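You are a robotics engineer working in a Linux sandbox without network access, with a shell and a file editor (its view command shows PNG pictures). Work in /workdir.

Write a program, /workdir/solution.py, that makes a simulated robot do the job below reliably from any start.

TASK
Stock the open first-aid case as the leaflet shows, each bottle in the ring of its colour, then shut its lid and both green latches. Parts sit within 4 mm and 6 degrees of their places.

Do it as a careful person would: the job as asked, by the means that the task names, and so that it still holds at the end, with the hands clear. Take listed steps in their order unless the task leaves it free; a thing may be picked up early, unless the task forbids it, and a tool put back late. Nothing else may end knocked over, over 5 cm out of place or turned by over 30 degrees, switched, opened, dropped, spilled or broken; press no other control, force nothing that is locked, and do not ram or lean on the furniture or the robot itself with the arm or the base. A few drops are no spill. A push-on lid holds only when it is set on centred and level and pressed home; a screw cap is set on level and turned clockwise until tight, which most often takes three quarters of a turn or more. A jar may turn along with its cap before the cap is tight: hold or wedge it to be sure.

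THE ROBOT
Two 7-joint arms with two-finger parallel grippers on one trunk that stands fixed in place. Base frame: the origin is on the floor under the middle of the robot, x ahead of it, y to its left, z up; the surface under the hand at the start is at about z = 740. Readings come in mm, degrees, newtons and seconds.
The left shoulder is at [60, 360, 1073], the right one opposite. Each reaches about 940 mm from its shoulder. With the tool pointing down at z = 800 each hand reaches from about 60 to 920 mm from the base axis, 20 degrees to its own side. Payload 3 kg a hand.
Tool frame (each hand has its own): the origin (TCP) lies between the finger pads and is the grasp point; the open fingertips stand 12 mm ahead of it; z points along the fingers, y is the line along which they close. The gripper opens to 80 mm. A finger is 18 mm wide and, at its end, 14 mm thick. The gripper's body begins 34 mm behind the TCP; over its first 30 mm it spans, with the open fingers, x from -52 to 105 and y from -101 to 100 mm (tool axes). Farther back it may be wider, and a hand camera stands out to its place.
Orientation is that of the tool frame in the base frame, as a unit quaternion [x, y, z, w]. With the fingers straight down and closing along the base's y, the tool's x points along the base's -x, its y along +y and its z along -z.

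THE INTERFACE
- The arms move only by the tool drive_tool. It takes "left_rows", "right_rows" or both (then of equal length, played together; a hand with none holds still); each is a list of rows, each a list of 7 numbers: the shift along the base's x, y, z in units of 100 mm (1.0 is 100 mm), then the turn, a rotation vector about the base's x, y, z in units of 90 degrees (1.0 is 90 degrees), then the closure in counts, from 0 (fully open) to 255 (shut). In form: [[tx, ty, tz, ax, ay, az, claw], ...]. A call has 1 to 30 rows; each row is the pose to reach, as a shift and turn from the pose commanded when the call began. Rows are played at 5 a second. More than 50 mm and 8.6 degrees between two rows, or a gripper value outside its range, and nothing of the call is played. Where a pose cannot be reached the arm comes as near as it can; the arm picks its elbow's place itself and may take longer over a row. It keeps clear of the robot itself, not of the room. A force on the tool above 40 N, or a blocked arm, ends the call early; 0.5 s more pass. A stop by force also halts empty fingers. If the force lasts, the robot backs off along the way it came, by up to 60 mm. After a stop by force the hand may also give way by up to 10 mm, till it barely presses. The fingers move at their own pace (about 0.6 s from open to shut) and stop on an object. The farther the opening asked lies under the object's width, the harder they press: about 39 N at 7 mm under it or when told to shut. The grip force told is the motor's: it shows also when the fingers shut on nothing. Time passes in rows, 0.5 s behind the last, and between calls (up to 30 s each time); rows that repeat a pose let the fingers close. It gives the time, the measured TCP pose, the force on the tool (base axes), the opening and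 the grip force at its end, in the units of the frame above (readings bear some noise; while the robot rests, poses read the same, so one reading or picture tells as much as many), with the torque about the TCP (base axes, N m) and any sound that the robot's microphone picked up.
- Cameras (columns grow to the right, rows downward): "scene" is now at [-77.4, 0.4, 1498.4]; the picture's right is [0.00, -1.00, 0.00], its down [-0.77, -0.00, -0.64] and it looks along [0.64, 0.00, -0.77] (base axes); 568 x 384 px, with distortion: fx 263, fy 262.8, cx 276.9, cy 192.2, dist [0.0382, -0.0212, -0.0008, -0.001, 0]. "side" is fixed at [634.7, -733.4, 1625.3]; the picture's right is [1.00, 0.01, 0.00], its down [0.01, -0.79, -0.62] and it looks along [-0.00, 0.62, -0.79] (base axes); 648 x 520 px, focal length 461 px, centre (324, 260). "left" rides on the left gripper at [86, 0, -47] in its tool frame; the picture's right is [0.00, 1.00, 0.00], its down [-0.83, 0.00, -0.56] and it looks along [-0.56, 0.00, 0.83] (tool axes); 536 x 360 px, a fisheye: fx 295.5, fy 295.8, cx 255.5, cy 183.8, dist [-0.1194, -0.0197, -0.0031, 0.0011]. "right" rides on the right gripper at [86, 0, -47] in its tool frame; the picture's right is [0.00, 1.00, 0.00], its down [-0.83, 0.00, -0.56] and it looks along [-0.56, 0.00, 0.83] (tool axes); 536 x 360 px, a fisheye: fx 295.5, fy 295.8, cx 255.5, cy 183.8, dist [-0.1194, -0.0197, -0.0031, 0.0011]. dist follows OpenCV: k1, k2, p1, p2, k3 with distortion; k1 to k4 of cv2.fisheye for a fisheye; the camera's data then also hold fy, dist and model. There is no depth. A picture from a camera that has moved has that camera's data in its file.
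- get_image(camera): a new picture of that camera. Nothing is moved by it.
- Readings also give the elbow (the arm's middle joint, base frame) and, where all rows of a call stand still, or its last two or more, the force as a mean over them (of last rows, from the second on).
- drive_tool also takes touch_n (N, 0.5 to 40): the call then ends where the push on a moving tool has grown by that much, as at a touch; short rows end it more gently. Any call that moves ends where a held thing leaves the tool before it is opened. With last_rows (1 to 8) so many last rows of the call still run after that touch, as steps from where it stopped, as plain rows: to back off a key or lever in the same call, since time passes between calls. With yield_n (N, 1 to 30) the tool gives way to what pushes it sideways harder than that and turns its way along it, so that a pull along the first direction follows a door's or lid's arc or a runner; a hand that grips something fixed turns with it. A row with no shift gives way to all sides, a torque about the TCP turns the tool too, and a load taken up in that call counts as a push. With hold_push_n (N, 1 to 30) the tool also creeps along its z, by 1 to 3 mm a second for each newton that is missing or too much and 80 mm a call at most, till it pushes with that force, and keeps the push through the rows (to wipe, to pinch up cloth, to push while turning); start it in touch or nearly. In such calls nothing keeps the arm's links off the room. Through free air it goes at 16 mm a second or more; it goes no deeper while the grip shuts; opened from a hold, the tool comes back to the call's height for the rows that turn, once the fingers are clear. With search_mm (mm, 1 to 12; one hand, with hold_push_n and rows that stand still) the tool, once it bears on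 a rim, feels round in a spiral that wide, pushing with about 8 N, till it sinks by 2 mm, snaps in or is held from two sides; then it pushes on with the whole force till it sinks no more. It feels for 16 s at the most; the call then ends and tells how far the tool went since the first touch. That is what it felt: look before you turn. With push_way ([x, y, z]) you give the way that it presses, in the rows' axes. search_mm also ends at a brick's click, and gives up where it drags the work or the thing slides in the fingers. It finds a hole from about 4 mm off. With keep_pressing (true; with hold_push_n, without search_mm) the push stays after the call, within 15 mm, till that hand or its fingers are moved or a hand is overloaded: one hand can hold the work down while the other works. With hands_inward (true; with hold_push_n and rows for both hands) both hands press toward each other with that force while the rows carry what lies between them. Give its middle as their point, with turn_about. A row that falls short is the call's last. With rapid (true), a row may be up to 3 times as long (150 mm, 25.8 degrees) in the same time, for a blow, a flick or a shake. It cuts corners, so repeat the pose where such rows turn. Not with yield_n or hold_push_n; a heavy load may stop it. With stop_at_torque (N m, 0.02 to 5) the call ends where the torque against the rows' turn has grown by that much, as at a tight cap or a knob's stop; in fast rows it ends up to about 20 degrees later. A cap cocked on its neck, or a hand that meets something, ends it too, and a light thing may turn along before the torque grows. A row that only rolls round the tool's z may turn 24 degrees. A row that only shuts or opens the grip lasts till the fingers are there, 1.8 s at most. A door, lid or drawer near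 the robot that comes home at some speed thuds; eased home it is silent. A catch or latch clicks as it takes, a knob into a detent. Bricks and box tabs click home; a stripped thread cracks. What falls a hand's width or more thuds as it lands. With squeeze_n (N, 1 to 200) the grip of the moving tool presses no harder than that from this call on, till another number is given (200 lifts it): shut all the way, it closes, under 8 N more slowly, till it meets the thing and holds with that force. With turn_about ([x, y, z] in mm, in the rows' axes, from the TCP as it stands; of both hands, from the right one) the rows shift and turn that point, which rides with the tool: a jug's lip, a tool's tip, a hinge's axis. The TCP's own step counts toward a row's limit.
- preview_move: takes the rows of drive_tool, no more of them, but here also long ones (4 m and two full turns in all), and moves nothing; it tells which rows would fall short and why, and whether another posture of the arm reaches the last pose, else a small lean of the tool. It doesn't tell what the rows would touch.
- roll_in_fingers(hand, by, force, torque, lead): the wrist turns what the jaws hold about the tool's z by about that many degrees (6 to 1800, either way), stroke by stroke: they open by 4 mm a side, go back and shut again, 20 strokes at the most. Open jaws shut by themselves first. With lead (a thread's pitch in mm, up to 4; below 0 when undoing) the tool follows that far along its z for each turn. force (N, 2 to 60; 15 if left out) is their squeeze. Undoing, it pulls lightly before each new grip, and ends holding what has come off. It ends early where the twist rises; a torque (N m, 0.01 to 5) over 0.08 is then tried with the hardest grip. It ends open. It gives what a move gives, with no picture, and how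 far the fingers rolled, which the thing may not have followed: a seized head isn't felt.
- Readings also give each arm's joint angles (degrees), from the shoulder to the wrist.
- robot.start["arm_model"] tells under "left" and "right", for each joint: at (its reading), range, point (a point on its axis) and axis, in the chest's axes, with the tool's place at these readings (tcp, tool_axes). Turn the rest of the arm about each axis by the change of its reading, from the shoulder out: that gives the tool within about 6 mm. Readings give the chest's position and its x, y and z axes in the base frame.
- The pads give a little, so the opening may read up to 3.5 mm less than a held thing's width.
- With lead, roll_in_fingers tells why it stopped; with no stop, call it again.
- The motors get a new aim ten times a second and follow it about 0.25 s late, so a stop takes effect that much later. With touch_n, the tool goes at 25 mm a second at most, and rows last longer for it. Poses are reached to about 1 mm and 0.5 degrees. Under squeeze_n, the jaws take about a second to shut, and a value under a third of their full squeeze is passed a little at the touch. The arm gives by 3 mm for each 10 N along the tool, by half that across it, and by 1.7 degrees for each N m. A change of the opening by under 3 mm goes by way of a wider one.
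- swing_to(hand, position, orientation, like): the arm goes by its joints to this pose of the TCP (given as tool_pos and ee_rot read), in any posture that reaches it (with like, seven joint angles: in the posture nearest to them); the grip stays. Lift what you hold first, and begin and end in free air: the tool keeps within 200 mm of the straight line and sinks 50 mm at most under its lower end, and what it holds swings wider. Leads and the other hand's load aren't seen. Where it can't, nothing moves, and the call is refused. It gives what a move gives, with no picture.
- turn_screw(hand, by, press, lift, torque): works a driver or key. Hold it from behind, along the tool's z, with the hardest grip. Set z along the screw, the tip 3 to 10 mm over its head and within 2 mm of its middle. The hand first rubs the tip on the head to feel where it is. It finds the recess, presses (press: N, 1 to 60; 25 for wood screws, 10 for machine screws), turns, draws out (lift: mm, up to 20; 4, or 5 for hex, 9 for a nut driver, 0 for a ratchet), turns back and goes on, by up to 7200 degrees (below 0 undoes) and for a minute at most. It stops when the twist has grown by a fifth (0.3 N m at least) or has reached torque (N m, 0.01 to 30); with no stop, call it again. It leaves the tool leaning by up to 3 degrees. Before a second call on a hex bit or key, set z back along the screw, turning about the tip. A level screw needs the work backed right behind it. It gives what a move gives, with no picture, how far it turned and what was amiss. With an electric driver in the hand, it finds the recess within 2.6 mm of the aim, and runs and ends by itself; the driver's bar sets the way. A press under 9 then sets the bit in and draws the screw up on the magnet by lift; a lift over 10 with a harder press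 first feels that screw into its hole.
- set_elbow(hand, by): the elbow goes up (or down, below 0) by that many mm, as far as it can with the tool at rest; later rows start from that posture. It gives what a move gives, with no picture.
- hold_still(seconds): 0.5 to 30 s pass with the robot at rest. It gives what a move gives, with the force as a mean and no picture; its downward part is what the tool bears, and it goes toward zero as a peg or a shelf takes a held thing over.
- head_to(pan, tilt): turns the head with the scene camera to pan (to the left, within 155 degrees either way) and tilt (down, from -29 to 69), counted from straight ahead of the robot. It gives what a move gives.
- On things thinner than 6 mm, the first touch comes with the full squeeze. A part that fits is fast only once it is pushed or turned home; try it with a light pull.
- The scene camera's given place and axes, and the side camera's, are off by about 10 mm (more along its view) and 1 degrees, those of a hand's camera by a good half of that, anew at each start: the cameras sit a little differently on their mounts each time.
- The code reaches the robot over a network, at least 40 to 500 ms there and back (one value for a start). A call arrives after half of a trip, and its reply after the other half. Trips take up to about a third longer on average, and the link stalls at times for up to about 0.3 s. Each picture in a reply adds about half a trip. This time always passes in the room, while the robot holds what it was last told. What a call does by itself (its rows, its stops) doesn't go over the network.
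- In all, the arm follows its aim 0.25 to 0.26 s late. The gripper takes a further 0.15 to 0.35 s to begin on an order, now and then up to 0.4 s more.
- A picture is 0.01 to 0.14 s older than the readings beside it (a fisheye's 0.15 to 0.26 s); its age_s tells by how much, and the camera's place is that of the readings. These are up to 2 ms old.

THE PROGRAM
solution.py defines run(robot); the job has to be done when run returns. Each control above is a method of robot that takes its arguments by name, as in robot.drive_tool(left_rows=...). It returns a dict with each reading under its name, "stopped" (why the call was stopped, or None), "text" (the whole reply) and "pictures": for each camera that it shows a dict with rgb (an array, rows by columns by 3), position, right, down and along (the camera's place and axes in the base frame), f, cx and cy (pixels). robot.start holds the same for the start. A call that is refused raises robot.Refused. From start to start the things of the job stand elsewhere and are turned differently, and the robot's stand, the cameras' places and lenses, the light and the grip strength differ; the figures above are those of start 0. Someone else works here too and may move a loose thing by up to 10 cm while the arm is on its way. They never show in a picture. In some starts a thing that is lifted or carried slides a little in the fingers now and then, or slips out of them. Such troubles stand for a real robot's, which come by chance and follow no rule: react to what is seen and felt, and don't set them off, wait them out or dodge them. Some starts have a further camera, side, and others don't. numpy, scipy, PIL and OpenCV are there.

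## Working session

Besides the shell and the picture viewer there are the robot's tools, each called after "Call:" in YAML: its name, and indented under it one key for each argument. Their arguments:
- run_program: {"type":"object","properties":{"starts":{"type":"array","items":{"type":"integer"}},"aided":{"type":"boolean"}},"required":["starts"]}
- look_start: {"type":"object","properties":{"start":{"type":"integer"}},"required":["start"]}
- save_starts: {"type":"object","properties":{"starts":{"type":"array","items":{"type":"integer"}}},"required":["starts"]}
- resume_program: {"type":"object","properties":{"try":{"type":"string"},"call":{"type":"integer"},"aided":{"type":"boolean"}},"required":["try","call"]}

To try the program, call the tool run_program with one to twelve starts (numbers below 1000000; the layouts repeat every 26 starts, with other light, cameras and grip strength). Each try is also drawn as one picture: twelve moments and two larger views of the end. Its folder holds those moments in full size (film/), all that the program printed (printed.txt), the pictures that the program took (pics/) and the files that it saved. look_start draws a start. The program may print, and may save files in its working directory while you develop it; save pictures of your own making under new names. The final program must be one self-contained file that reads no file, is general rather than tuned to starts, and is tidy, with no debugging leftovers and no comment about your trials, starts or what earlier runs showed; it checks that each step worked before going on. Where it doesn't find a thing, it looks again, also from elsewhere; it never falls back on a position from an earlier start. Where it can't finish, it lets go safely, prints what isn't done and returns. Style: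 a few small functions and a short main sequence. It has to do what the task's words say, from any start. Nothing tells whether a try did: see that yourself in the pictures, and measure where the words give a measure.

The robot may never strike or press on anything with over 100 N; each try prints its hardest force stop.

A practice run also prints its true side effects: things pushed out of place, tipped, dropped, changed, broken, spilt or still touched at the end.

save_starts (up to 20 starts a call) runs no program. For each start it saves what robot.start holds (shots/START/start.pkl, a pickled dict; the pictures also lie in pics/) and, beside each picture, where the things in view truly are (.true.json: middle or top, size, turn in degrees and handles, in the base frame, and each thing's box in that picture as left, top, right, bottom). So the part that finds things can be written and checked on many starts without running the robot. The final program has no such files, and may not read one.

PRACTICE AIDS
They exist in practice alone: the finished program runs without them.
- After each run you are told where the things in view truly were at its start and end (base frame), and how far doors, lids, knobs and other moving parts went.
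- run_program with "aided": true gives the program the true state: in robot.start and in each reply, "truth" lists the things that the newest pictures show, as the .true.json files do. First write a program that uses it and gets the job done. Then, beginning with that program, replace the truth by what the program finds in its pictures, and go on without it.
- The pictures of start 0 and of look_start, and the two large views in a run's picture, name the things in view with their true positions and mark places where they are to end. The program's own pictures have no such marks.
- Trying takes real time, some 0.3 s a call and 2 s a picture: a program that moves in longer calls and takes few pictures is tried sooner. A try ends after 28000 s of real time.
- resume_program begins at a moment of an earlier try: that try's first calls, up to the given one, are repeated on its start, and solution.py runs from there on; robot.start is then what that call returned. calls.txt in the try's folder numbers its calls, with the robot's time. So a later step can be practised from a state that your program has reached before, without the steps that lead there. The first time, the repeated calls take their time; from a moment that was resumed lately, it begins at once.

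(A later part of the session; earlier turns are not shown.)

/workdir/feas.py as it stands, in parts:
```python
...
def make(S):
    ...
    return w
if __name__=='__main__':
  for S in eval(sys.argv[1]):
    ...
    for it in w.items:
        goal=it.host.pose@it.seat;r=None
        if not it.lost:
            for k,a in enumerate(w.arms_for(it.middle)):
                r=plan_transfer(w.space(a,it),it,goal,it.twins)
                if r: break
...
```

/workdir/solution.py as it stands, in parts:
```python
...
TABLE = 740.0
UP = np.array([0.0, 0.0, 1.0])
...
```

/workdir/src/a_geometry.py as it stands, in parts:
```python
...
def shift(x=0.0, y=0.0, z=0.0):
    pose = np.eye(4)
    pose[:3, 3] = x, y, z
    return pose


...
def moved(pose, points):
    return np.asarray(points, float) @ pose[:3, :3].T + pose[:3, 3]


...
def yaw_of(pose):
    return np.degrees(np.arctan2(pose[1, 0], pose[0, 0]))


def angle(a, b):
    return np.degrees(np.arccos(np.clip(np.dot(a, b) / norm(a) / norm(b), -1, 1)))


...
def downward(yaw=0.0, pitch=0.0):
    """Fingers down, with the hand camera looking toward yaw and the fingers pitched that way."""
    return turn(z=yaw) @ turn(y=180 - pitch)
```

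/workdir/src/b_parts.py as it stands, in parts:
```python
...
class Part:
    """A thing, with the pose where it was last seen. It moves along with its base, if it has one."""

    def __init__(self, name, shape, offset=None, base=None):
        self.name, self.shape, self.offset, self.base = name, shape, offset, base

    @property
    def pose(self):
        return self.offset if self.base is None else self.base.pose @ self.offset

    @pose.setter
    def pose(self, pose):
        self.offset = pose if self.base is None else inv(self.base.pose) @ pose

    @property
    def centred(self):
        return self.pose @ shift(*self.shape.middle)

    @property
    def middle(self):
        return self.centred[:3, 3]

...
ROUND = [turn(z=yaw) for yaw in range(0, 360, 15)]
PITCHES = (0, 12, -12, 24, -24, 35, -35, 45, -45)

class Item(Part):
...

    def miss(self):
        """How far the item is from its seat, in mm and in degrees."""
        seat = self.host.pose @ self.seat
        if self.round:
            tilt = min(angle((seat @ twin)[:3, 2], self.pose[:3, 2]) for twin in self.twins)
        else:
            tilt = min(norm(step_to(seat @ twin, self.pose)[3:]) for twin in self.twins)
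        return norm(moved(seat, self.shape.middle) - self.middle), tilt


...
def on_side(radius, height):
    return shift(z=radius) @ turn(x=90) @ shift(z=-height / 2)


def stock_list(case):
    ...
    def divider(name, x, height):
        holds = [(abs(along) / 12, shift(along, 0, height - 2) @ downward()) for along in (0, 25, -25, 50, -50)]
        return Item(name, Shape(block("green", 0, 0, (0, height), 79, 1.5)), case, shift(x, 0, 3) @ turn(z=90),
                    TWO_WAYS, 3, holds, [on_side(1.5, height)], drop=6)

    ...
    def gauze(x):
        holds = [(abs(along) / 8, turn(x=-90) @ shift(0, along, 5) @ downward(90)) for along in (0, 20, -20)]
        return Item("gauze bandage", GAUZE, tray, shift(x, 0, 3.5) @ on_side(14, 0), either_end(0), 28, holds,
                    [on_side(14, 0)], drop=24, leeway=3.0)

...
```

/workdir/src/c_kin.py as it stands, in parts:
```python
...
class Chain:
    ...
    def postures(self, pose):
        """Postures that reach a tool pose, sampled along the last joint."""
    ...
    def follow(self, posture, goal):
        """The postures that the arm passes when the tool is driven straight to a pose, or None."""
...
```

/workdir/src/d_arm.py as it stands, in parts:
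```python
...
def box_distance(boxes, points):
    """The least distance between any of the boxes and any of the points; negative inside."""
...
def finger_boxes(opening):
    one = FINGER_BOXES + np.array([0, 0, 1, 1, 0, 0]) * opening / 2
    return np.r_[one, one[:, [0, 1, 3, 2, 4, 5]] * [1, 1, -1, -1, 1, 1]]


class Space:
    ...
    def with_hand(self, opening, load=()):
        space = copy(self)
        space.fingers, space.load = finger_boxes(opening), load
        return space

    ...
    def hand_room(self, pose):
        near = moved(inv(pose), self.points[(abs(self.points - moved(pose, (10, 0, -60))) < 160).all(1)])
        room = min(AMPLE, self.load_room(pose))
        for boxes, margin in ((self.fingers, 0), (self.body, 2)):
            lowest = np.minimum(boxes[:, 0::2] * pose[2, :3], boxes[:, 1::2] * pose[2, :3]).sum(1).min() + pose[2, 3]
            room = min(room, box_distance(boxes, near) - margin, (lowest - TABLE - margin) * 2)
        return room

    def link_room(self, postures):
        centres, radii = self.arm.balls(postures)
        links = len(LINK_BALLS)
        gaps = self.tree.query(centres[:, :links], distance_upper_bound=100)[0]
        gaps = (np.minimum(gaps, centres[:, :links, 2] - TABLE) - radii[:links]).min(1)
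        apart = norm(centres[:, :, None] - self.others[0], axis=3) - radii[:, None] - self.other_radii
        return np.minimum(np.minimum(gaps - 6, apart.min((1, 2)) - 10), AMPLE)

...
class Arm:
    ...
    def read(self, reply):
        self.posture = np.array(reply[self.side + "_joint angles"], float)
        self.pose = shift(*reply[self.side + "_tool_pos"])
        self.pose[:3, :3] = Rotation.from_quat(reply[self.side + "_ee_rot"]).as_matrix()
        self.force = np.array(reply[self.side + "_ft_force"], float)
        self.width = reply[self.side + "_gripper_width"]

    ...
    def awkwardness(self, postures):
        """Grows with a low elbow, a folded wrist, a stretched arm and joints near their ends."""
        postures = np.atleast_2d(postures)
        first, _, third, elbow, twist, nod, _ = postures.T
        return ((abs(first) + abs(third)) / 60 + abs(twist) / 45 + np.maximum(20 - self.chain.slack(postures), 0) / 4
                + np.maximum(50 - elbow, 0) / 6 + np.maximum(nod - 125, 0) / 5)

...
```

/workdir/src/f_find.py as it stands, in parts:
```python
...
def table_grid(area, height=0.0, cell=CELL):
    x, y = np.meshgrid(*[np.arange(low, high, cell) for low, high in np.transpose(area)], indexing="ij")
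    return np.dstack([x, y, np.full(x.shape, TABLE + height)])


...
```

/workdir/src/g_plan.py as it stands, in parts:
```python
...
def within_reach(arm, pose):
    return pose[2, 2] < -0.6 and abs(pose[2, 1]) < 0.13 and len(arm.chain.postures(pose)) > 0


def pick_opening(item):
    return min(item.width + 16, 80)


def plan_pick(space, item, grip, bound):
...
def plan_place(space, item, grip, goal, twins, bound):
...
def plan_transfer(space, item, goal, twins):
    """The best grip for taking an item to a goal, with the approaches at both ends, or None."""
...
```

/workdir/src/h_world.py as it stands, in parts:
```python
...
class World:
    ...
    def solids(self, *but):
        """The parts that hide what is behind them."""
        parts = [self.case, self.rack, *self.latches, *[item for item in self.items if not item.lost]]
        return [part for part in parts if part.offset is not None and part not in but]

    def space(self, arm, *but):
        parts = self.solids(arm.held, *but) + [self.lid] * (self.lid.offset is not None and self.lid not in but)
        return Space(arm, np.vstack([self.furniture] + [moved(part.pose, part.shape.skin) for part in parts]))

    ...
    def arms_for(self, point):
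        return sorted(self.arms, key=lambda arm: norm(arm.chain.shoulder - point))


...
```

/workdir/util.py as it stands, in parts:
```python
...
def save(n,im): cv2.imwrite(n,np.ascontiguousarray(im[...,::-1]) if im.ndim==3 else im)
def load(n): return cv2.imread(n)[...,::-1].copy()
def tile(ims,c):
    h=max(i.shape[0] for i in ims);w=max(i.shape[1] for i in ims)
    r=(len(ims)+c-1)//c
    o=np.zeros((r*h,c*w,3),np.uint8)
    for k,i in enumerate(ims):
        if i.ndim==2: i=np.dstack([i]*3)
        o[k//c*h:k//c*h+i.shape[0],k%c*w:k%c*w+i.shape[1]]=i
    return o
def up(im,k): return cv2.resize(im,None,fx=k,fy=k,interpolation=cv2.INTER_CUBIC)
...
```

```bash
cd /workdir && cat fa.txt fb.txt
```

```text
0 41 low:l10/0 tal:l9/0 syr:XXXX wip:XXXX bot:r8/12 iod:r8/12 sal:r7/12 lot:r6/0 spi:r7/12 tra:l6/0 gau:r18/12 gau:r23/12 blu:r14/12 blu:r11/12 pin:r11/0 pin:r7/0 bei:r9/0
1 52 low:l11/0 tal:l7/12 syr:XXXX wip:XXXX bot:r8/24 iod:r8/35 sal:r7/0 lot:r6/0 spi:r6/0 tra:l10/12 gau:r16/0 gau:r15/0 blu:r18/0 blu:r11/0 pin:r11/0 pin:r6/0 bei:r6/0
2 50 low:l9/0 tal:l7/0 syr:XXXX wip:XXXX bot:l13/35 iod:r7/12 sal:r7/0 lot:r8/0 spi:r9/0 tra:l5/0 gau:r31/12 gau:r22/12 blu:l12/12 blu:r8/12 pin:r11/0 pin:r7/0 bei:r8/0
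3 43 low:l10/0 tal:l5/0 syr:XXXX wip:XXXX bot:r6/24 iod:r6/0 sal:r6/0 lot:r6/0 spi:r5/0 tra:l5/0 gau:r20/24 gau:XXXX blu:r14/12 blu:r10/35 pin:r14/0 pin:r11/0 bei:r10/12
4 36 low:XXXX tal:l5/12 syr:XXXX wip:XXXX bot:r11/24 iod:r8/0 sal:r7/24 lot:r6/12 spi:r7/12 tra:l7/12 gau:r14/12 gau:r16/12 blu:r13/24 blu:r9/12 pin:r12/0 pin:r6/0 bei:r7/12
5 39 low:l15/0 tal:l10/0 syr:XXXX wip:XXXX bot:r6/12 iod:r7/35 sal:r6/12 lot:r5/0 spi:r5/0 tra:l8/0 gau:r13/0 gau:r16/0 blu:r12/12 blu:r7/0 pin:r12/0 pin:r10/0 bei:r6/0
6 40 low:l10/0 tal:l11/12 syr:XXXX wip:XXXX bot:r7/0 iod:r6/0 sal:r8/12 lot:r6/0 spi:r9/0 tra:l7/0 gau:r19/12 gau:XXXX blu:XXXX blu:r12/24 pin:r13/0 pin:r6/0 bei:r8/0
7 49 low:l10/0 tal:l5/0 syr:XXXX wip:XXXX bot:r13/24 iod:r6/0 sal:r8/0 lot:r8/12 spi:r9/0 tra:l5/0 gau:r14/0 gau:r23/12 blu:r13/12 blu:r12/35 pin:r12/0 pin:r7/0 bei:XXXX
8 44 low:l12/0 tal:l6/12 syr:XXXX wip:XXXX bot:r7/12 iod:r6/12 sal:r8/12 lot:r6/0 spi:r7/12 tra:l6/12 gau:r14/12 gau:r16/0 blu:r15/24 blu:r10/12 pin:r12/0 pin:r7/0 bei:r9/0
9 39 low:l10/0 tal:l6/0 syr:XXXX wip:XXXX bot:XXXX iod:r6/0 sal:r6/0 lot:r7/12 spi:r7/0 tra:l6/0 gau:XXXX gau:r25/12 blu:r14/12 blu:r11/24 pin:r17/24 pin:r9/0 bei:r6/0
10 48 low:l17/0 tal:l7/0 syr:XXXX wip:XXXX bot:r9/24 iod:r5/0 sal:r9/0 lot:r5/0 spi:r5/0 tra:l14/12 gau:r14/0 gau:r14/0 blu:r12/12 blu:r7/0 pin:r12/12 pin:r7/0 bei:r10/12
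11 35 low:l9/0 tal:l5/0 syr:XXXX wip:XXXX bot:XXXX iod:r8/24 sal:r6/0 lot:r5/0 spi:r6/0 tra:l5/0 gau:r16/0 gau:r15/0 blu:r12/12 blu:r8/0 pin:r12/0 pin:r10/0 bei:r7/0
12 46 low:l14/0 tal:l7/0 syr:XXXX wip:XXXX bot:r5/0 iod:r5/0 sal:r6/0 lot:r5/0 spi:r9/12 tra:l16/35 gau:r15/0 gau:r14/0 blu:r12/12 blu:r7/0 pin:r14/0 pin:r6/0 bei:r6/0
13 56 low:l10/0 tal:l5/0 syr:XXXX wip:XXXX bot:r7/12 iod:r11/0 sal:r7/12 lot:r6/0 spi:r9/0 tra:l6/0 gau:r15/12 gau:r19/0 blu:r13/12 blu:r8/12 pin:r11/0 pin:r19/24 bei:r7/0
14 60 low:XXXX tal:l7/12 syr:XXXX wip:XXXX bot:r7/12 iod:r7/12 sal:r9/12 lot:r6/12 spi:r9/0 tra:l10/12 gau:r16/0 gau:r17/0 blu:r20/12 blu:r10/12 pin:r12/0 pin:r8/12 bei:r10/12
15 64 low:l9/0 tal:l5/0 syr:XXXX wip:XXXX bot:XXXX iod:r6/0 sal:r6/0 lot:r7/0 spi:r8/0 tra:l5/0 gau:r23/12 gau:XXXX blu:r17/12 blu:r8/12 pin:r11/0 pin:l7/0 bei:r7/0
16 39 low:XXXX tal:l17/24 syr:XXXX wip:XXXX bot:XXXX iod:r5/0 sal:r7/12 lot:r8/0 spi:r5/0 tra:l5/0 gau:r13/0 gau:r14/0 blu:r12/12 blu:r7/0 pin:r12/24 pin:r7/0 bei:r6/0
17 35 low:l9/0 tal:l5/0 syr:XXXX wip:XXXX bot:XXXX iod:r6/0 sal:r6/0 lot:r6/0 spi:r5/0 tra:l5/0 gau:r14/12 gau:r15/0 blu:r12/12 blu:r8/0 pin:r14/0 pin:r10/0 bei:r6/0
18 65 low:XXXX tal:l9/24 syr:XXXX wip:XXXX bot:XXXX iod:XXXX sal:r8/12 lot:r6/12 spi:r5/12 tra:l27/24 gau:r13/0 gau:r14/0 blu:r12/12 blu:r7/0 pin:r16/24 pin:r7/0 bei:r8/0
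19 45 low:XXXX tal:l6/12 syr:XXXX wip:XXXX bot:r6/24 iod:r5/0 sal:r8/0 lot:r5/0 spi:r6/12 tra:l12/0 gau:r14/0 gau:r14/0 blu:r12/12 blu:r7/0 pin:r14/12 pin:r7/0 bei:r7/0
20 47 low:XXXX tal:l7/0 syr:XXXX wip:XXXX bot:r5/0 iod:r5/0 sal:r5/0 lot:r10/0 spi:r6/0 tra:l18/35 gau:r13/0 gau:r15/0 blu:r12/12 blu:r7/0 pin:r11/0 pin:r9/12 bei:XXXX
21 49 low:l10/0 tal:l6/0 syr:XXXX wip:XXXX bot:XXXX iod:r5/0 sal:r10/12 lot:r5/0 spi:r6/0 tra:l5/0 gau:r13/0 gau:r14/0 blu:r12/12 blu:r7/0 pin:r11/0 pin:r6/0 bei:r18/24
22 45 low:l12/0 tal:l6/12 syr:XXXX wip:XXXX bot:r7/12 iod:r10/45 sal:r7/12 lot:r6/0 spi:r8/24 tra:l7/12 gau:r15/12 gau:r16/12 blu:r13/24 blu:r10/12 pin:r14/0 pin:r6/0 bei:l8/12
23 29 low:l13/0 tal:l10/0 syr:XXXX wip:XXXX bot:r7/12 iod:r6/0 sal:r6/24 lot:r6/12 spi:r6/24 tra:l7/0 gau:r14/0 gau:r15/0 blu:r12/12 blu:r7/0 pin:r12/0 pin:r6/0 bei:r7/0
24 42 low:XXXX tal:XXXX syr:XXXX wip:XXXX bot:r6/24 iod:r6/0 sal:l14/35 lot:r9/12 spi:r6/12 tra:l11/0 gau:r14/0 gau:r15/0 blu:r12/12 blu:r8/0 pin:r11/0 pin:r7/0 bei:r6/0
```

```bash
cd /workdir && ls runs | head -50; ls runs/00[1-4]*; python - <<'EOF'
from dev import *
P=pickle.load(open('data/0.pkl','rb'));print([(c['side'],c['tag']) for c in P])
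EOF
```

```text
002_start1
004_start0
005_start4
006_start7
007_start7
008_start0
009_start1
009_start10
009_start11
009_start12
009_start2
009_start3
009_start4
009_start5
009_start6
009_start7
009_start8
009_start9
010_start13
010_start14
010_start15
010_start16
010_start17
010_start18
010_start19
010_start20
010_start21
010_start22
010_start23
010_start24
011_start25
011_start26
012_start3
013_start3
014_start7
runs/002_start1:
pics

runs/004_start0:
calls.txt
film
film.png
pics
printed.txt
solution.py
[('scene', 'scene'), ('side', 'side'), ('right', 'table'), ('right', 'table'), ('right', 'table'), ('right', 'case'), ('right', 'case'), ('right', 'case'), ('right', 'case'), ('right', 'case'), ('left', 'table'), ('left', 'table'), ('left', 'table'), ('left', 'case'), ('left', 'case'), ('left', 'case'), ('left', 'case'), ('left', 'case')]
```

```bash
cd /workdir && ls runs/004_start0/pics runs/005_start4/pics runs/006_start7/pics | grep png; cat runs/005_start4/solution.py | tail -30
```

```text
000_left.png
000_right.png
000_scene.png
000_side.png
002_left.png
000_left.png
000_right.png
000_scene.png
000_side.png
003_left.png
007_left.png
010_left.png
014_left.png
017_left.png
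021_left.png
024_left.png
028_left.png
031_left.png
035_left.png
000_left.png
000_right.png
000_scene.png
000_side.png
006_left.png
009_left.png
013_left.png
016_left.png
020_left.png
024_left.png
027_left.png
031_left.png
034_left.png
038_left.png
041_left.png
045_left.png
048_left.png
052_left.png
055_left.png
059_left.png
062_left.png
066_left.png
069_left.png
073_left.png
076_left.png
080_left.png
083_left.png
087_left.png
090_left.png
094_left.png
097_left.png
101_left.png
105_left.png
108_left.png
112_left.png
115_left.png
119_left.png
122_left.png
126_left.png
131_left.png
134_left.png
137_left.png
141_left.png
144_left.png
148_left.png
151_left.png
155_left.png
158_left.png
161_left.png
165_left.png
168_left.png
171_left.png
175_left.png
178_left.png
181_left.png
185_left.png
188_left.png
193_right.png
196_right.png
199_right.png
203_right.png
206_right.png
209_right.png
213_right.png
216_right.png
219_right.png
222_right.png
226_right.png
229_right.png
232_right.png
236_right.png
239_right.png
242_right.png
        s.o=o;s.p=np.array(o[s.side+'_tool_pos'],float);s.R=Rot.from_quat(o[s.side+'_ee_rot']).as_matrix()
        s.f=np.array(o[s.side+'_ft_force']);s.w=o[s.side+'_gripper_width'];s.q=o[s.side+'_joint angles']
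    def go(s,p=None,R=None,g=None,step=40,dang=8,hold=0,**kw):
        p=s.cp if p is None else np.array(p,float);R=s.cR if R is None else R
        if g is not None:s.g=g
        while True:
            d=p-s.cp;rv=Rot.from_matrix(R@s.cR.T).as_rotvec(degrees=True)
            n=max(1,int(np.ceil(max(np.linalg.norm(d)/step,np.linalg.norm(rv)/dang))))
            m=min(n,30-hold)
            rows=[[*(d*k/n/100),*(rv*k/n/90),s.g] for k in range(1,m+1)]
            rows+=[rows[-1]]*hold
            o=s.r.drive_tool(**{s.side+'_rows':[[float(v) for v in r] for r in rows]},**kw);s.read(o)
            if o['stopped']:
                print('STOP',o['stopped']);s.cp=s.p.copy();s.cR=s.R.copy();return o
            s.cp=s.cp+d*m/n;s.cR=Rot.from_rotvec(rv*m/n,degrees=True).as_matrix()@s.cR
            if m==n:return o
    def camgo(s,target,dist,yaw,elev):
        R=down(yaw,90-elev-np.degrees(_a)); al=R@CAM_R[:,2]
        return s.go(np.array(target)-al*dist-R@CAM_P,R)
def run(robot):
    L=Arm(robot,'left')
    pics=[]
    L.go([560,340,1080])
    L.camgo([905,345,865],330,0,35); pics.append(robot.get_image(camera='left')['pictures']['left'])
    for t in (0.78,0.48,0.18):
        for y in (205,345,485):
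            o=L.camgo([835+150*t,y,740+255*t],150,0,38)
            robot.hold_still(seconds=0.5)
            pics.append(robot.get_image(camera='left')['pictures']['left'])
    pickle.dump(pics,open('pics.pkl','wb'))
```

```bash
cd /workdir && python - <<'EOF'
from dev import *
fs=sorted(glob.glob('runs/005_start4/pics/0[0-3]*_left.png'))[1:]
ims=[(load(f)[::-1,::-1]*1.2).clip(0,255).astype(np.uint8) for f in fs]
save('v/a.png',up(ims[0],3))
save('v/b.png',tile([ims[i] for i in (3,2,1,6,5,4,9,8,7)],3))
EOF
```

```text
(no output)
```

View /workdir/v/b.png

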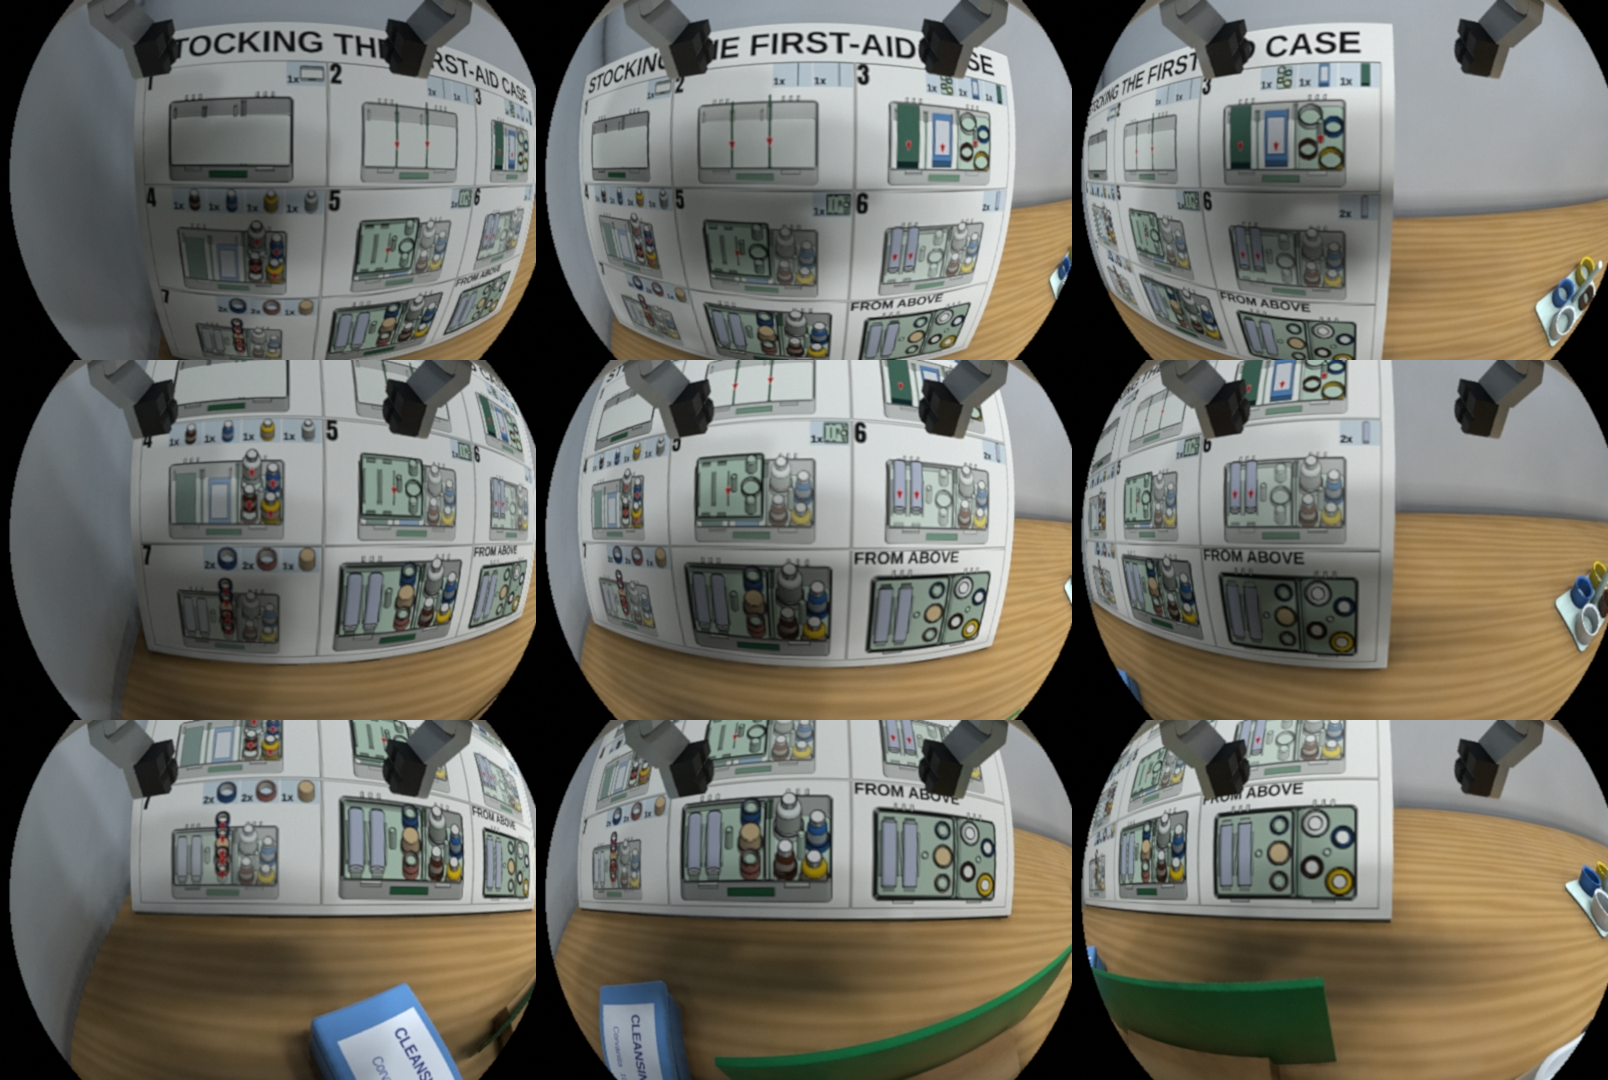

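```bash
cd /workdir && python - <<'EOF'
import re
p='src/b_parts.py';s=open(p).read()
s=s.replace("[on_side(1.5, height)], drop=6)","[on_side(1.5, height)], drop=22)")
s=s.replace('''    def miss(self):''','''    @property
    def berths(self):
        """The poses in its host over which the item may be let go."""
        return [shift(aside) @ self.seat @ twin for aside in {0.0, self.leeway} for twin in self.twins]

    def miss(self):''')
open(p,'w').write(s)
EOF
sed -i 's/goal=it.host.pose@it.seat/goal=it.host.pose/; s/it,goal,it.twins/it,goal,it.berths/' feas.py
cat > feas2.py <<'EOF'
from feas import *
for S,k in eval(sys.argv[1]):
    w=make(S)
    for it in w.items[:k]: it.base=it.host;it.offset=it.seat;it.lost=False
    it=w.items[k];print(S,it.name,it.middle.round(),round(yaw_of(it.pose)),'case',w.case.middle.round(),round(yaw_of(w.case.pose)),'in case',moved(inv(w.case.pose),it.middle).round())
    for a in w.arms:
        sp=w.space(a,it);o={}
        for cost,grip in it.grips:
            skin=moved(inv(grip),it.shape.skin)
            if min(box_distance(sp.body, skin), box_distance(finger_boxes(pick_opening(it)), skin)) > 2:
                pk=plan_pick(sp,it,grip,70);pl=plan_place(sp,it,grip,it.host.pose,it.berths,70)
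                key=round(angle((it.pose@grip)[:3,2],-UP));o[key]=o.get(key,'')+'.pqB'[bool(pk.shifts)+2*bool(pl.shifts)]
        print('  ',a.side,o,flush=True)
EOF
(python feas2.py '[(0,2),(0,3),(4,0),(14,0),(24,0),(24,1),(18,0),(3,11),(6,11),(6,12),(7,16),(9,10)]' > fa.txt 2>&1 & python feas2.py '[(9,4),(11,4),(15,4),(18,5),(20,16),(15,11)]' > fb.txt 2>&1; wait); cat fa.txt fb.txt
```

```text
0 syrup carton [386. 412. 760.] 52 case [509.  -0. 780.] 138 in case [ 368. -220.   20.]
   left {0: 'BBB', 12: 'BBBBBB', 24: 'BBBBBB', 35: 'BBpBBB', 45: 'qpq'}
   right {0: 'qqq', 12: 'qqqqqq', 24: 'qqqqqq', 35: 'qq.qqq', 45: 'q..q'}
0 wipes pack [631. 489. 754.] -157 case [509.  -0. 780.] 138 in case [ 238. -442.   14.]
   left {0: 'BBB', 12: 'BqBBBB', 24: 'ppppp.', 35: 'pppppp', 45: '..p.'}
   right {0: 'qqq', 12: 'qqqqqq', 24: '......', 35: '......', 45: '....'}
4 low divider [703. 298. 767.] -81 case [629.  45. 780.] 84 in case [260. -43.  27.]
   left {0: 'ppppp', 12: 'qqqqqq.qq.', 24: '.qqqqqq.', 35: '.q..q..q', 45: '.....'}
   right {0: '...qq', 12: 'qqqqqq.qq.', 24: 'qq.qqqqqq', 35: '.q.qq..q', 45: '.....'}
14 low divider [687. 222. 767.] -87 case [673. -56. 780.] 68 in case [264.  92.  27.]
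   left {0: 'ppppp', 12: '..........', 24: '.......', 35: '.......', 45: '....'}
   right {0: '.qqqq', 12: 'qqqqqq.qq.', 24: '.qqqqqqq', 35: 'q.qqqqq', 45: '....'}
24 low divider [764. 315. 767.] -90 case [637.  85. 780.] 22 in case [205. 168.  27.]
   left {0: 'qqqqq', 12: 'qqqqqqqqqq', 24: 'qq.qqqqqq', 35: '.q.qqqqq', 45: '.....'}
   right {0: 'qqqqq', 12: 'qqqqqqqqqq', 24: 'qqqqqq.qqq', 35: 'qq.qqqqq', 45: '.....'}
24 tall divider [814. 315. 780.] -90 case [637.  85. 780.] 22 in case [251. 150.  40.]
   left {0: 'qqqqq', 12: 'qqqqqqqqqq', 24: 'qqqqqqqqq', 35: 'qqqqq..q', 45: '.....'}
   right {0: 'qqqqq', 12: 'qqqqqqqqqq', 24: 'qqqqqqqqqq', 35: 'qqqqqqqq', 45: 'qqqqq'}
18 low divider [789. 262. 767.] -72 case [658.  59. 780.] 8 in case [158. 185.  27.]
   left {0: 'qqqqq', 12: 'qqqqqqqqqq', 24: '.qqqqqqq', 35: 'q.qqqqq', 45: '....'}
   right {0: 'qqqqq', 12: 'qqqqqqqqqq', 24: 'qqqqqqqq', 35: '.q.qqqqq', 45: '.....'}
3 gauze bandage [ 507. -245.  754.] 0 case [445.  -5. 780.] -138 in case [115. 222.  14.]
   left {0: '.qq', 12: '...qq.', 24: '......', 35: '....'}
   right {0: '.qq', 12: '...qq.', 24: '......', 35: '....'}
6 gauze bandage [ 494. -236.  754.] 167 case [479. -48. 780.] 172 in case [-41. 187.  14.]
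   left {0: '.qq', 12: '...qq.', 24: '.....', 35: '...'}
   right {0: '.qq', 12: '...qq.', 24: '......', 35: '...'}
6 blue roll [ 384. -197.  752.] 0 case [479. -48. 780.] 172 in case [ 73. 163.  12.]
   left {0: 'q', 12: 'qq', 24: 'qq', 35: '.q', 45: '..'}
   right {0: 'q', 12: 'qq', 24: 'qq', 35: '.q', 45: '..'}
7 beige roll [ 451. -136.  764.] 0 case [414.  41. 780.] -179 in case [-33. 181.  24.]
   left {0: 'q', 12: 'qq', 24: 'qq', 35: '..', 45: '..'}
   right {0: 'q', 12: 'qq', 24: 'qq', 35: '..', 45: '..'}
9 gauze bandage [ 569. -212.  754.] 177 case [639.  -7. 780.] 178 in case [ 63. 211.  14.]
   left {0: 'qqq', 12: 'qqqqqq', 24: 'qqqqqq', 35: 'q.qq'}
   right {0: 'qqq', 12: 'qqqqBq', 24: '...pq', 35: '...'}
9 bottle carrier [ 940. -174.  784.] -159 case [639.  -7. 780.] 178 in case [-307.  159.   43.]
   left {0: 'qqqqqqqqqqqqqqqq.qqqqqqq', 12: 'qqqqqqqqqqqqqqqqqqqqqqqqqqqqqqqq.qqqqqqqqqqqqqqq', 24: 'q.qqqq.qqqq.q.q.qqq.qqqq.qqqqqqq.q.q.q.q.q.qqqqq', 35: 'q.q...............q.q.qq.q.q.q.q.q.q.q.q.q.q.qqq', 45: '..................q.q.qq.q.q.....q.q.q.q.......q'}
   right {0: 'qqqqqqqqqqqqqqqqqqqqqqqq', 12: 'qqqqqqqqqqqqqqqqqqqqqqqqqqqqqqqq.qqqqqqqqqqqqqqq', 24: 'q.qqqq.q..q.q.q.qqq.qqqq.qqqqqqq.q.q.q.q.q.qqqqq', 35: 'q.q.................q.qq.q.q.q.q.q.q.q.q.q.q.qqq', 45: '....................q.qq.q.q.....q.q.q.q.......q'}
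11 bottle carrier [ 849. -106.  784.] -71 case [593.  45. 780.] -100 in case [104. 281.  44.]
   left {0: 'qqqqqqqq..qqqqqq.qqq..qq', 12: 'qqqqqqqqqqqqqqq....qqqqqqqqq.q.q.q.qqq.q..q.qqqq', 24: 'q.qqqqqqqqq.q.q.q....qqq.qqq.q.q.q.q.q.q.q..q.qq', 35: 'q.q.......q.q.q.......qq.q.q.q.q.q.q.q.q.q....qq', 45: 'q.q.........q.q........q.q.q.....q.q.q.q......q.'}
   right {0: 'qqqqqqqq..qqqqqq..qq..qq', 12: 'qqqqqqqqqqqqqqq....qqqqqqqqq.q.q.q.qqq.q..q.qqqq', 24: 'q.qqqq.qqqq.q.q.q....qqq.qqq.q.q.q.q.q.q.q....qq', 35: 'q.q.q.................qq.q.q.q.q.q.q.q.q.q....qq', 45: '.......................q.q.q.....q.q.q.q........'}
15 bottle carrier [ 761. -172.  784.] -156 case [667.  52. 780.] 175 in case [-113.  218.   43.]
   left {0: 'qqqqqqqqqqqqqqqqqqqqqqqq', 12: 'qqqqqqqqqqqqqqqqqqqqqqqqqqqqqqqq.q.qqqqqqqqqqqqq', 24: 'q.qqqq.qqqq.q.q.qqq.qqqq.qqqqqqq.q.q.q.q.q.qqqqq', 35: 'q.q.q...............q.qq.q.q.q.q.q.q.q.q.q.q.qqq', 45: '....................q.qq.q.q.....q.q.q.q.......q'}
   right {0: 'qqqqqqqqqqqqqqqqqqqqqqqq', 12: 'qqqqqqqqq.qqqqqqqqqqqqqqqqqqqqqq.qqqqqqqqqqqqqqq', 24: 'q.qqqq.qqqq.q.q.q.q.qqqq.qqqqqqqpqpqpqpq.q.qqqqq', 35: 'q.q.................q.qq.q.q....pqpqpqpq.q.q.qqq', 45: 'q...................q.q..q....p.p.p.pq.q.......q'}
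18 iodine bottle [901.  29. 784.] 0 case [658.  59. 780.] 8 in case [236. -61.  44.]
   left {0: 'q', 12: 'qq', 24: 'qq', 35: 'qq', 45: 'qq'}
   right {0: 'q', 12: 'qq', 24: 'qq', 35: 'qq', 45: 'qq'}
20 beige roll [867. -28. 764.] 0 case [444. -16. 780.] -2 in case [423.   2.  24.]
   left {0: 'q', 12: 'qq', 24: 'qq', 35: '..', 45: '..'}
   right {0: 'q', 12: 'qq', 24: 'qq', 35: 'pp', 45: '.p'}
15 gauze bandage [ 532. -128.  754.] -158 case [667.  52. 780.] 175 in case [119. 194.  14.]
   left {0: '.qq', 12: '...qq.', 24: '......', 35: '....'}
   right {0: '.qq', 12: '...q..', 24: '......', 35: '....'}
```

```bash
cd /workdir && cat > mapv.py <<'EOF'
from feas import *
def plan_view(w,k=0.3,extra=()):
    im=np.full((int(900*k),int(1500*k),3),255,np.uint8);px=lambda P:np.c_[(760-P[:,1])*k,(1090-P[:,0])*k].astype(int)
    g=table_grid(WORKTOP)[w.worktop>0]
    for P,c in [(g,(235,215,180)),(w.furniture,(255,0,0)),(moved(w.lid.pose,LID.skin),(150,150,255))]+[(moved(p.pose,p.shape.rims[:,:3]),(0,0,0)) for p in w.solids()]:
        u=px(P);u=u[(u>=0).all(1)&(u<im.shape[1::-1]).all(1)];im[u[:,1],u[:,0]]=c
    return im
if __name__=='__main__':
    ims=[]
    for S in eval(sys.argv[1]):
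        im=plan_view(make(S));cv2.putText(im,str(S),(5,25),0,.8,(0,0,255),2);ims.append(im)
    save('v/a.png',tile(ims,4))
EOF
python mapv.py '[3,4,6,7,9,11,14,15,16,17,18,19,20,21,24,0]'
```

```text
(no output)
```

View /workdir/v/a.png

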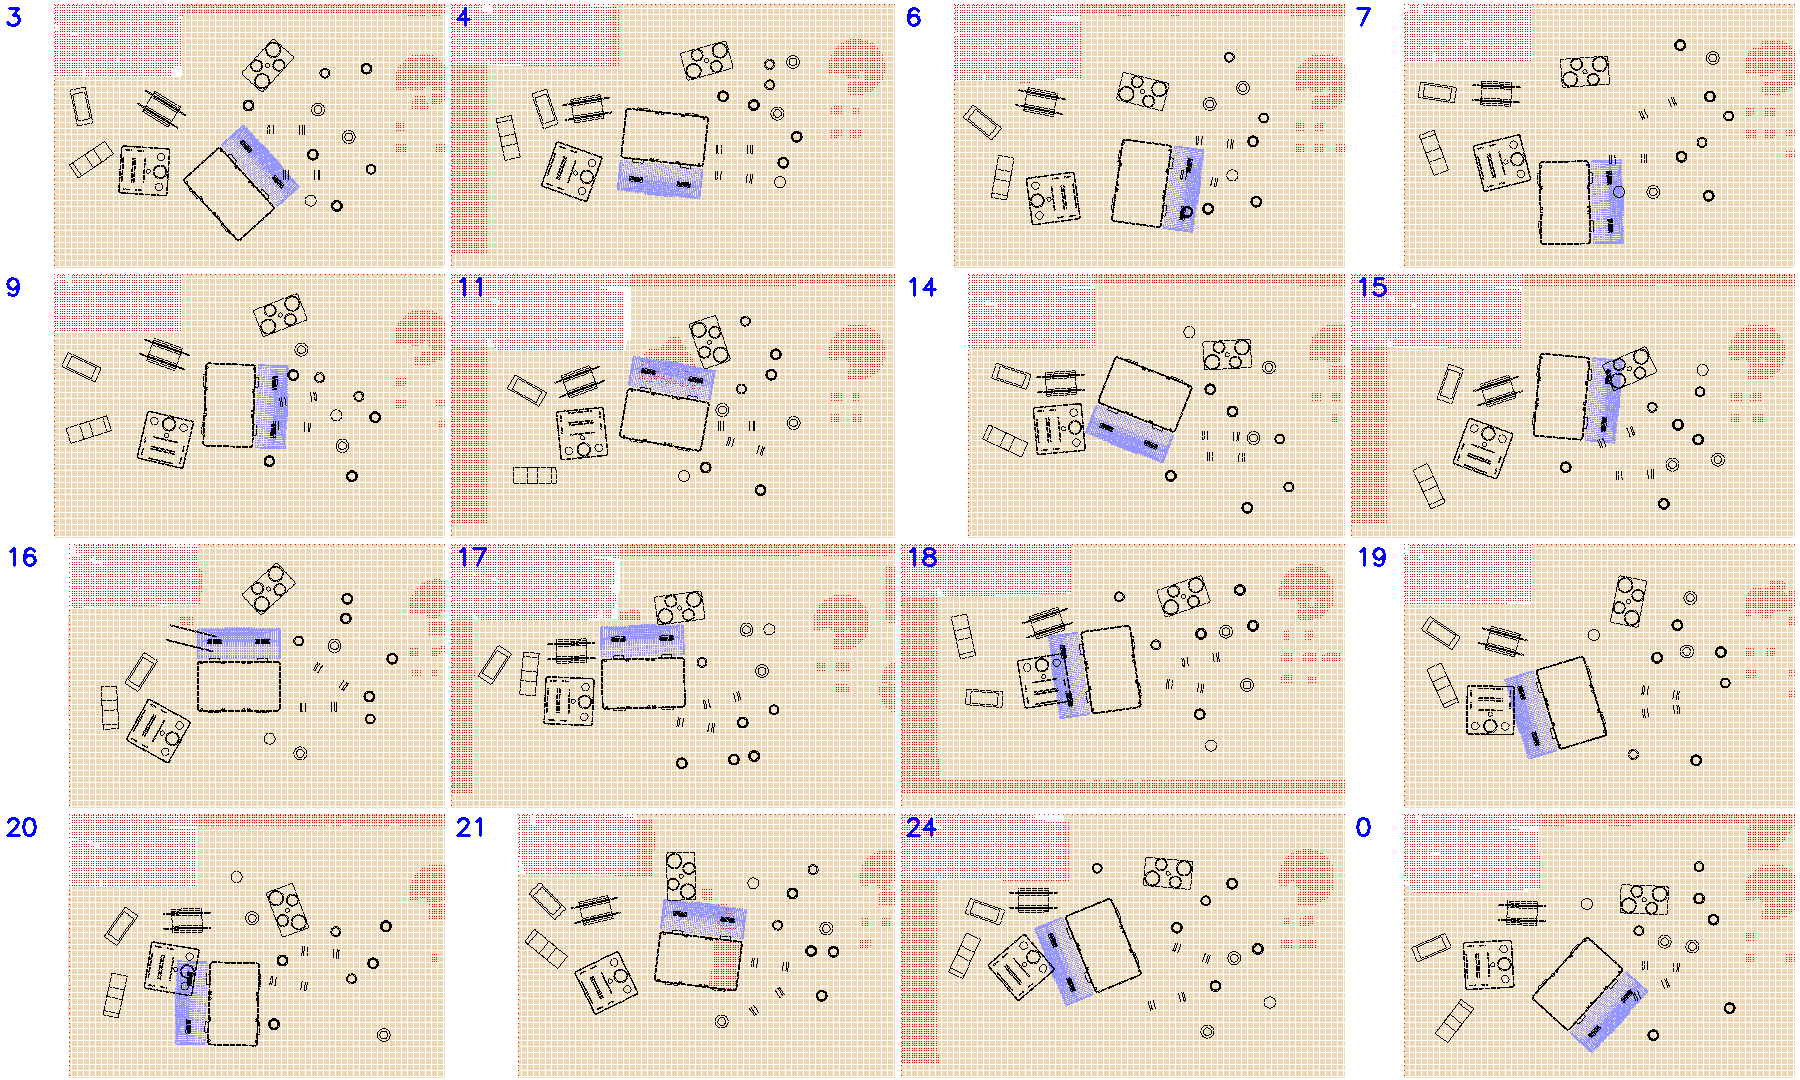

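```bash
cd /workdir && python - <<'EOF'
p='src/b_parts.py';s=open(p).read()
s=s.replace("PITCHES = (0, 12, -12, 24, -24, 35, -35, 45, -45)","PITCHES = (0, 10, -10, 20, -20, 30, -30, 40, -40, 50, -50, 60)")
s=s.replace("for along in (0, 25, -25, 50, -50)]","for along in (0, 25, -25, 50, -50, 68, -68)]")
s=s.replace("shift(0, along, 5) @ downward(90)) for along in (0, 20, -20)]","shift(0, along, 5) @ downward(90)) for along in (0, 20, -20, 40, -40)]")
open(p,'w').write(s)
p='src/g_plan.py';s=open(p).read()
s=s.replace("pose[2, 2] < -0.6","pose[2, 2] < -0.4")
open(p,'w').write(s)
EOF
cat > feas3.py <<'EOF'
from feas import *
def anypick(w,it):
    res=[]
    for a in w.arms:
        sp=w.space(a,it);best=(70,None)
        for cost,grip in it.grips:
            skin=moved(inv(grip),it.shape.skin)
            if cost+5<best[0] and min(box_distance(sp.body, skin), box_distance(finger_boxes(pick_opening(it)), skin)) > 2:
                pk=plan_pick(sp,it,grip,best[0]-cost)
                if pk.shifts: best=(pk.cost+cost,f"{a.side[0]} c{cost:.0f}+{pk.cost:.0f} room{sp.with_hand(pick_opening(it)).hand_room(it.pose@pk.twin@grip):.0f} p{np.degrees(np.arcsin((it.pose@pk.twin@grip)[2,0])):.0f} at{grip[:3,3]} n{len(pk.shifts)}")
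        res.append(best[1])
    return res
def direct(w,it):
    for a in w.arms_for(it.middle):
        r=plan_transfer(w.space(a,it),it,it.host.pose,it.berths)
        if r: return f"{a.side[0]}{r[1].cost+r[2].cost:.0f}"
if __name__=='__main__':
  for S,k,*gone in eval(sys.argv[1]):
    w=make(S)
    for it in w.items[:k]+[w.items[g] for g in gone]: it.base=it.host;it.offset=it.seat;it.lost=False
    it=w.items[k];print(S,it.name,it.middle.round(),moved(inv(w.case.pose),it.middle).round())
    print('   now  ',direct(w,it),anypick(w,it))
    w.case.pose=w.case.pose@shift(y=-45)
    print('   slid ',direct(w,it),anypick(w,it),flush=True)
EOF
(python feas3.py '[(4,0,1),(14,0,1),(24,0),(24,1),(18,0,1),(16,0,1),(19,0,1),(20,0,1),(3,11),(6,11),(6,12)]' > fa.txt 2>&1 & python feas3.py '[(7,16),(9,10),(9,4),(11,4),(15,4),(16,4),(17,4),(18,4),(21,4),(18,5),(20,16),(15,11)]' > fb.txt 2>&1; wait); cat fa.txt fb.txt
```

```text
4 low divider [703. 298. 767.] [260. -43.  27.]
   now   l11 ['l c0+3 room14 p-0 at[ 0.  0. 40.] n1', None]
   slid  l12 ['l c0+4 room14 p-0 at[ 0.  0. 40.] n1', None]
14 low divider [687. 222. 767.] [264.  92.  27.]
   now   l21 ['l c0+5 room14 p0 at[ 0.  0. 40.] n1', None]
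   slid  None ['l c0+4 room14 p0 at[ 0.  0. 40.] n1', None]
24 low divider [764. 315. 767.] [205. 168.  27.]
   now   l22 ['l c6+9 room3 p-10 at[-68.   0.  40.] n1', None]
   slid  l16 ['l c2+8 room4 p-0 at[-25.   0.  40.] n1', None]
24 tall divider [814. 315. 780.] [251. 150.  40.]
   now   None [None, None]
   slid  None [None, None]
18 low divider [789. 262. 767.] [158. 185.  27.]
   now   l19 ['l c6+6 room13 p-20 at[-50.   0.  40.] n1', None]
   slid  l16 ['l c2+6 room12 p-20 at[ 0.  0. 40.] n1', None]
16 low divider [738. 128. 767.] [-164.  136.   27.]
   now   None [None, None]
   slid  l15 ['l c3+9 room10 p-10 at[-25.   0.  40.] n2', None]
19 low divider [727. 257. 767.] [240. 173.  27.]
   now   l12 ['l c2+5 room12 p-20 at[ 0.  0. 40.] n1', None]
   slid  l13 ['l c2+4 room12 p-20 at[ 0.  0. 40.] n1', None]
20 low divider [696. 136. 767.] [248. 161.  27.]
   now   l15 ['l c7+5 room10 p20 at[68.  0. 40.] n1', 'r c4+8 room5 p-20 at[-25.   0.  40.] n1']
   slid  l12 ['l c4+5 room11 p30 at[ 0.  0. 40.] n1', 'r c6+10 room7 p-20 at[-50.   0.  40.] n1']
3 gauze bandage [ 507. -245.  754.] [115. 222.  14.]
   now   r20 [None, 'r c5+11 room3 p0 at[ 0.  5. 40.] n2']
   slid  r18 [None, 'r c0+9 room3 p0 at[0. 5. 0.] n1']
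6 gauze bandage [ 494. -236.  754.] [-41. 187.  14.]
   now   r25 [None, 'r c9+14 room2 p-30 at[ 0.  5. 40.] n2']
   slid  r18 [None, 'r c5+7 room13 p-0 at[ 0.  5. 40.] n2']
6 blue roll [ 384. -197.  752.] [ 73. 163.  12.]
   now   None [None, None]
   slid  r19 ['l c4+16 room1 p-30 at[ 0.  0. 20.] n2', 'r c2+9 room10 p-20 at[ 0.  0. 20.] n2']
7 beige roll [ 451. -136.  764.] [-33. 181.  24.]
   now   None [None, None]
   slid  r21 ['l c4+8 room20 p-30 at[ 0.  0. 41.] n2', 'r c4+5 room22 p-30 at[ 0.  0. 41.] n1']
9 gauze bandage [ 569. -212.  754.] [ 63. 211.  14.]
   now   r33 [None, 'r c4+9 room8 p-20 at[ 0.  5. 20.] n2']
   slid  r17 [None, 'r c0+6 room11 p-10 at[0. 5. 0.] n2']
9 bottle carrier [ 940. -174.  784.] [-307.  159.   43.]
   now   None [None, None]
   slid  None [None, None]
11 bottle carrier [ 849. -106.  784.] [104. 281.  44.]
   now   None [None, None]
   slid  r8 [None, 'r c4+5 room25 p-30 at[ 0.  0. 74.] n1']
15 bottle carrier [ 761. -172.  784.] [-113.  218.   43.]
   now   r18 [None, 'r c2+8 room15 p-20 at[ 0.  0. 74.] n2']
   slid  r11 [None, 'r c0+6 room24 p-10 at[ 0.  0. 74.] n2']
16 bottle carrier [ 927. -136.  784.] [100. 324.  43.]
   now   None [None, None]
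   slid  None [None, None]
17 bottle carrier [863.  -6. 784.] [127. 248.  43.]
   now   None [None, None]
   slid  None [None, None]
18 bottle carrier [ 902. -185.  784.] [ 208. -273.   43.]
   now   None [None, 'r c2+4 room25 p20 at[ 0.  0. 74.] n1']
   slid  None [None, 'r c2+4 room25 p20 at[ 0.  0. 74.] n1']
21 bottle carrier [869. -10. 783.] [-92. 274.  43.]
   now   None [None, None]
   slid  None [None, None]
18 iodine bottle [901.  29. 784.] [236. -61.  44.]
   now   None [None, None]
   slid  None [None, None]
20 beige roll [867. -28. 764.] [423.   2.  24.]
   now   None [None, 'r c4+4 room25 p-30 at[ 0.  0. 41.] n1']
   slid  None [None, 'r c4+4 room25 p-30 at[ 0.  0. 41.] n1']
15 gauze bandage [ 532. -128.  754.] [119. 194.  14.]
   now   None [None, 'r c9+9 room7 p-30 at[ 0.  5. 40.] n2']
   slid  r24 ['l c4+9 room9 p20 at[  0.   5. -20.] n2', 'r c2+8 room9 p-20 at[0. 5. 0.] n2']
```

```bash
cd /workdir && cat > feas4.py <<'EOF'
from feas import *
for S,k in eval(sys.argv[1]):
    w=make(S)
    for it in w.items[:k]: it.base=it.host;it.offset=it.seat;it.lost=False
    it=w.items[k];a=w.arms_for(it.middle)[0];sp=w.space(a,it).with_hand(pick_opening(it));print(S,it.name,it.middle.round(),a.side)
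    d=it.middle-a.chain.shoulder;yaw0=np.degrees(np.arctan2(d[1],d[0]))
    for pitch in (20,30,40,50,60,70):
        o=[]
        for dy in (-30,0,30):
            T=shift(*it.middle[:2],TABLE+76)@downward(yaw0+dy,pitch);Q=a.chain.postures(T)
            if not len(Q): o.append('-');continue
            q=Q[a.awkwardness(Q).argmin()];o.append(f"{q.round()} aw{a.awkwardness(q)[0]:.0f} hr{sp.hand_room(T):.0f} lr{sp.link_room(q[None])[0]:.0f} f{a.chain.follow(q,shift(z=75)@T) is not None}")
        print(' ',pitch,*o)
print(a.chain.low,a.chain.high)
EOF
python feas4.py '[(9,4),(17,4),(18,5)]'
```

```text
9 bottle carrier [ 940. -174.  784.] right
  20 - - -
  30 - - -
  40 - [13. 82. -1. 38.  2. 20. -1.] aw3 hr6 lr-48 fTrue -
  50 [ 22.  86. -26.  35. -20.  24.  63.] aw5 hr3 lr-58 fTrue [12. 81. -0. 45.  2.  4. -1.] aw2 hr6 lr-44 fTrue [ -0.  86.  30.  35.  14.  24. -61.] aw5 hr-8 lr-58 fTrue
  60 [ 24.  85. -31.  38. -42.  19.  87.] aw5 hr-9 lr-47 fTrue [12. 86.  0. 41.  1. -7. -1.] aw4 hr2 lr-47 fTrue [ -2.  85.  35.  39.  36.  18. -85.] aw5 hr-4 lr-53 fTrue
  70 [ 30.  89. -49.  39. -45.  16. 107.] aw7 hr-26 lr-56 fTrue - [  -4.   88.   43.   38.   53.   18. -109.] aw6 hr-26 lr-32 fTrue
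17 bottle carrier [863.  -6. 784.] right
  20 - - -
  30 [ 28.  83.  -7.  30. -14.  43.  43.] aw5 hr-22 lr-58 fTrue [25. 75. -2. 46.  2. 29. -1.] aw1 hr-25 lr-45 fTrue [ 17.  83.  14.  30.   6.  43. -41.] aw5 hr-28 lr-12 fTrue
  40 [ 39.  77. -28.  50.  -1.  25.  47.] aw1 hr-23 lr-44 fTrue [24. 72. -1. 57.  2. 11. -1.] aw0 hr-28 lr-38 fTrue [  7.  78.  30.  50.  -3.  25. -45.] aw1 hr-26 lr0 fTrue
  50 [ 45.  79. -38.  56.  -5.  14.  59.] aw2 hr-25 lr-37 fTrue [24. 73. -0. 60.  1. -3. -1.] aw0 hr-28 lr-31 fTrue [  3.  79.  37.  56.   8.  14. -61.] aw1 hr-28 lr5 fTrue
  60 [ 44.  79. -40.  55. -42.  11.  95.] aw2 hr-25 lr-35 fTrue [ 24.  78.   0.  57.   1. -15.  -1.] aw1 hr-28 lr-40 fTrue [  5.  78.  37.  54.  46.  12. -97.] aw2 hr-26 lr-1 fTrue
  70 [ 54.  91. -64.  57. -29.   6. 107.] aw6 hr-33 lr-34 fTrue [ 24.  86.   1.  48.   0. -24.  -1.] aw4 hr-33 lr-55 fTrue [   4.   79.   39.   51.   74.   17. -125.] aw2 hr-33 lr25 fTrue
18 iodine bottle [901.  29. 784.] left
  20 - - -
  30 - - -
  40 - - -
  50 - [22. 84. -1. 40.  2.  6. -1.] aw3 hr-11 lr-43 fTrue -
  60 [  7.  90.  43.  34.  19.  18. -77.] aw7 hr-3 lr-61 fTrue [22. 90. -0. 34.  1. -4. -1.] aw6 hr-8 lr-60 fTrue [ 35.  89. -39.  34. -25.  19.  79.] aw7 hr-16 lr-24 fTrue
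  70 [   5.   93.   53.   34.   35.   17. -101.] aw8 hr-31 lr-49 fTrue - [ 37.  91. -47.  33. -43.  18. 103.] aw8 hr-31 lr-32 fTrue
[-164.  -99. -164.    6. -164.  -33. -209.] [164.  99. 164. 174. 164. 179. 119.]
```

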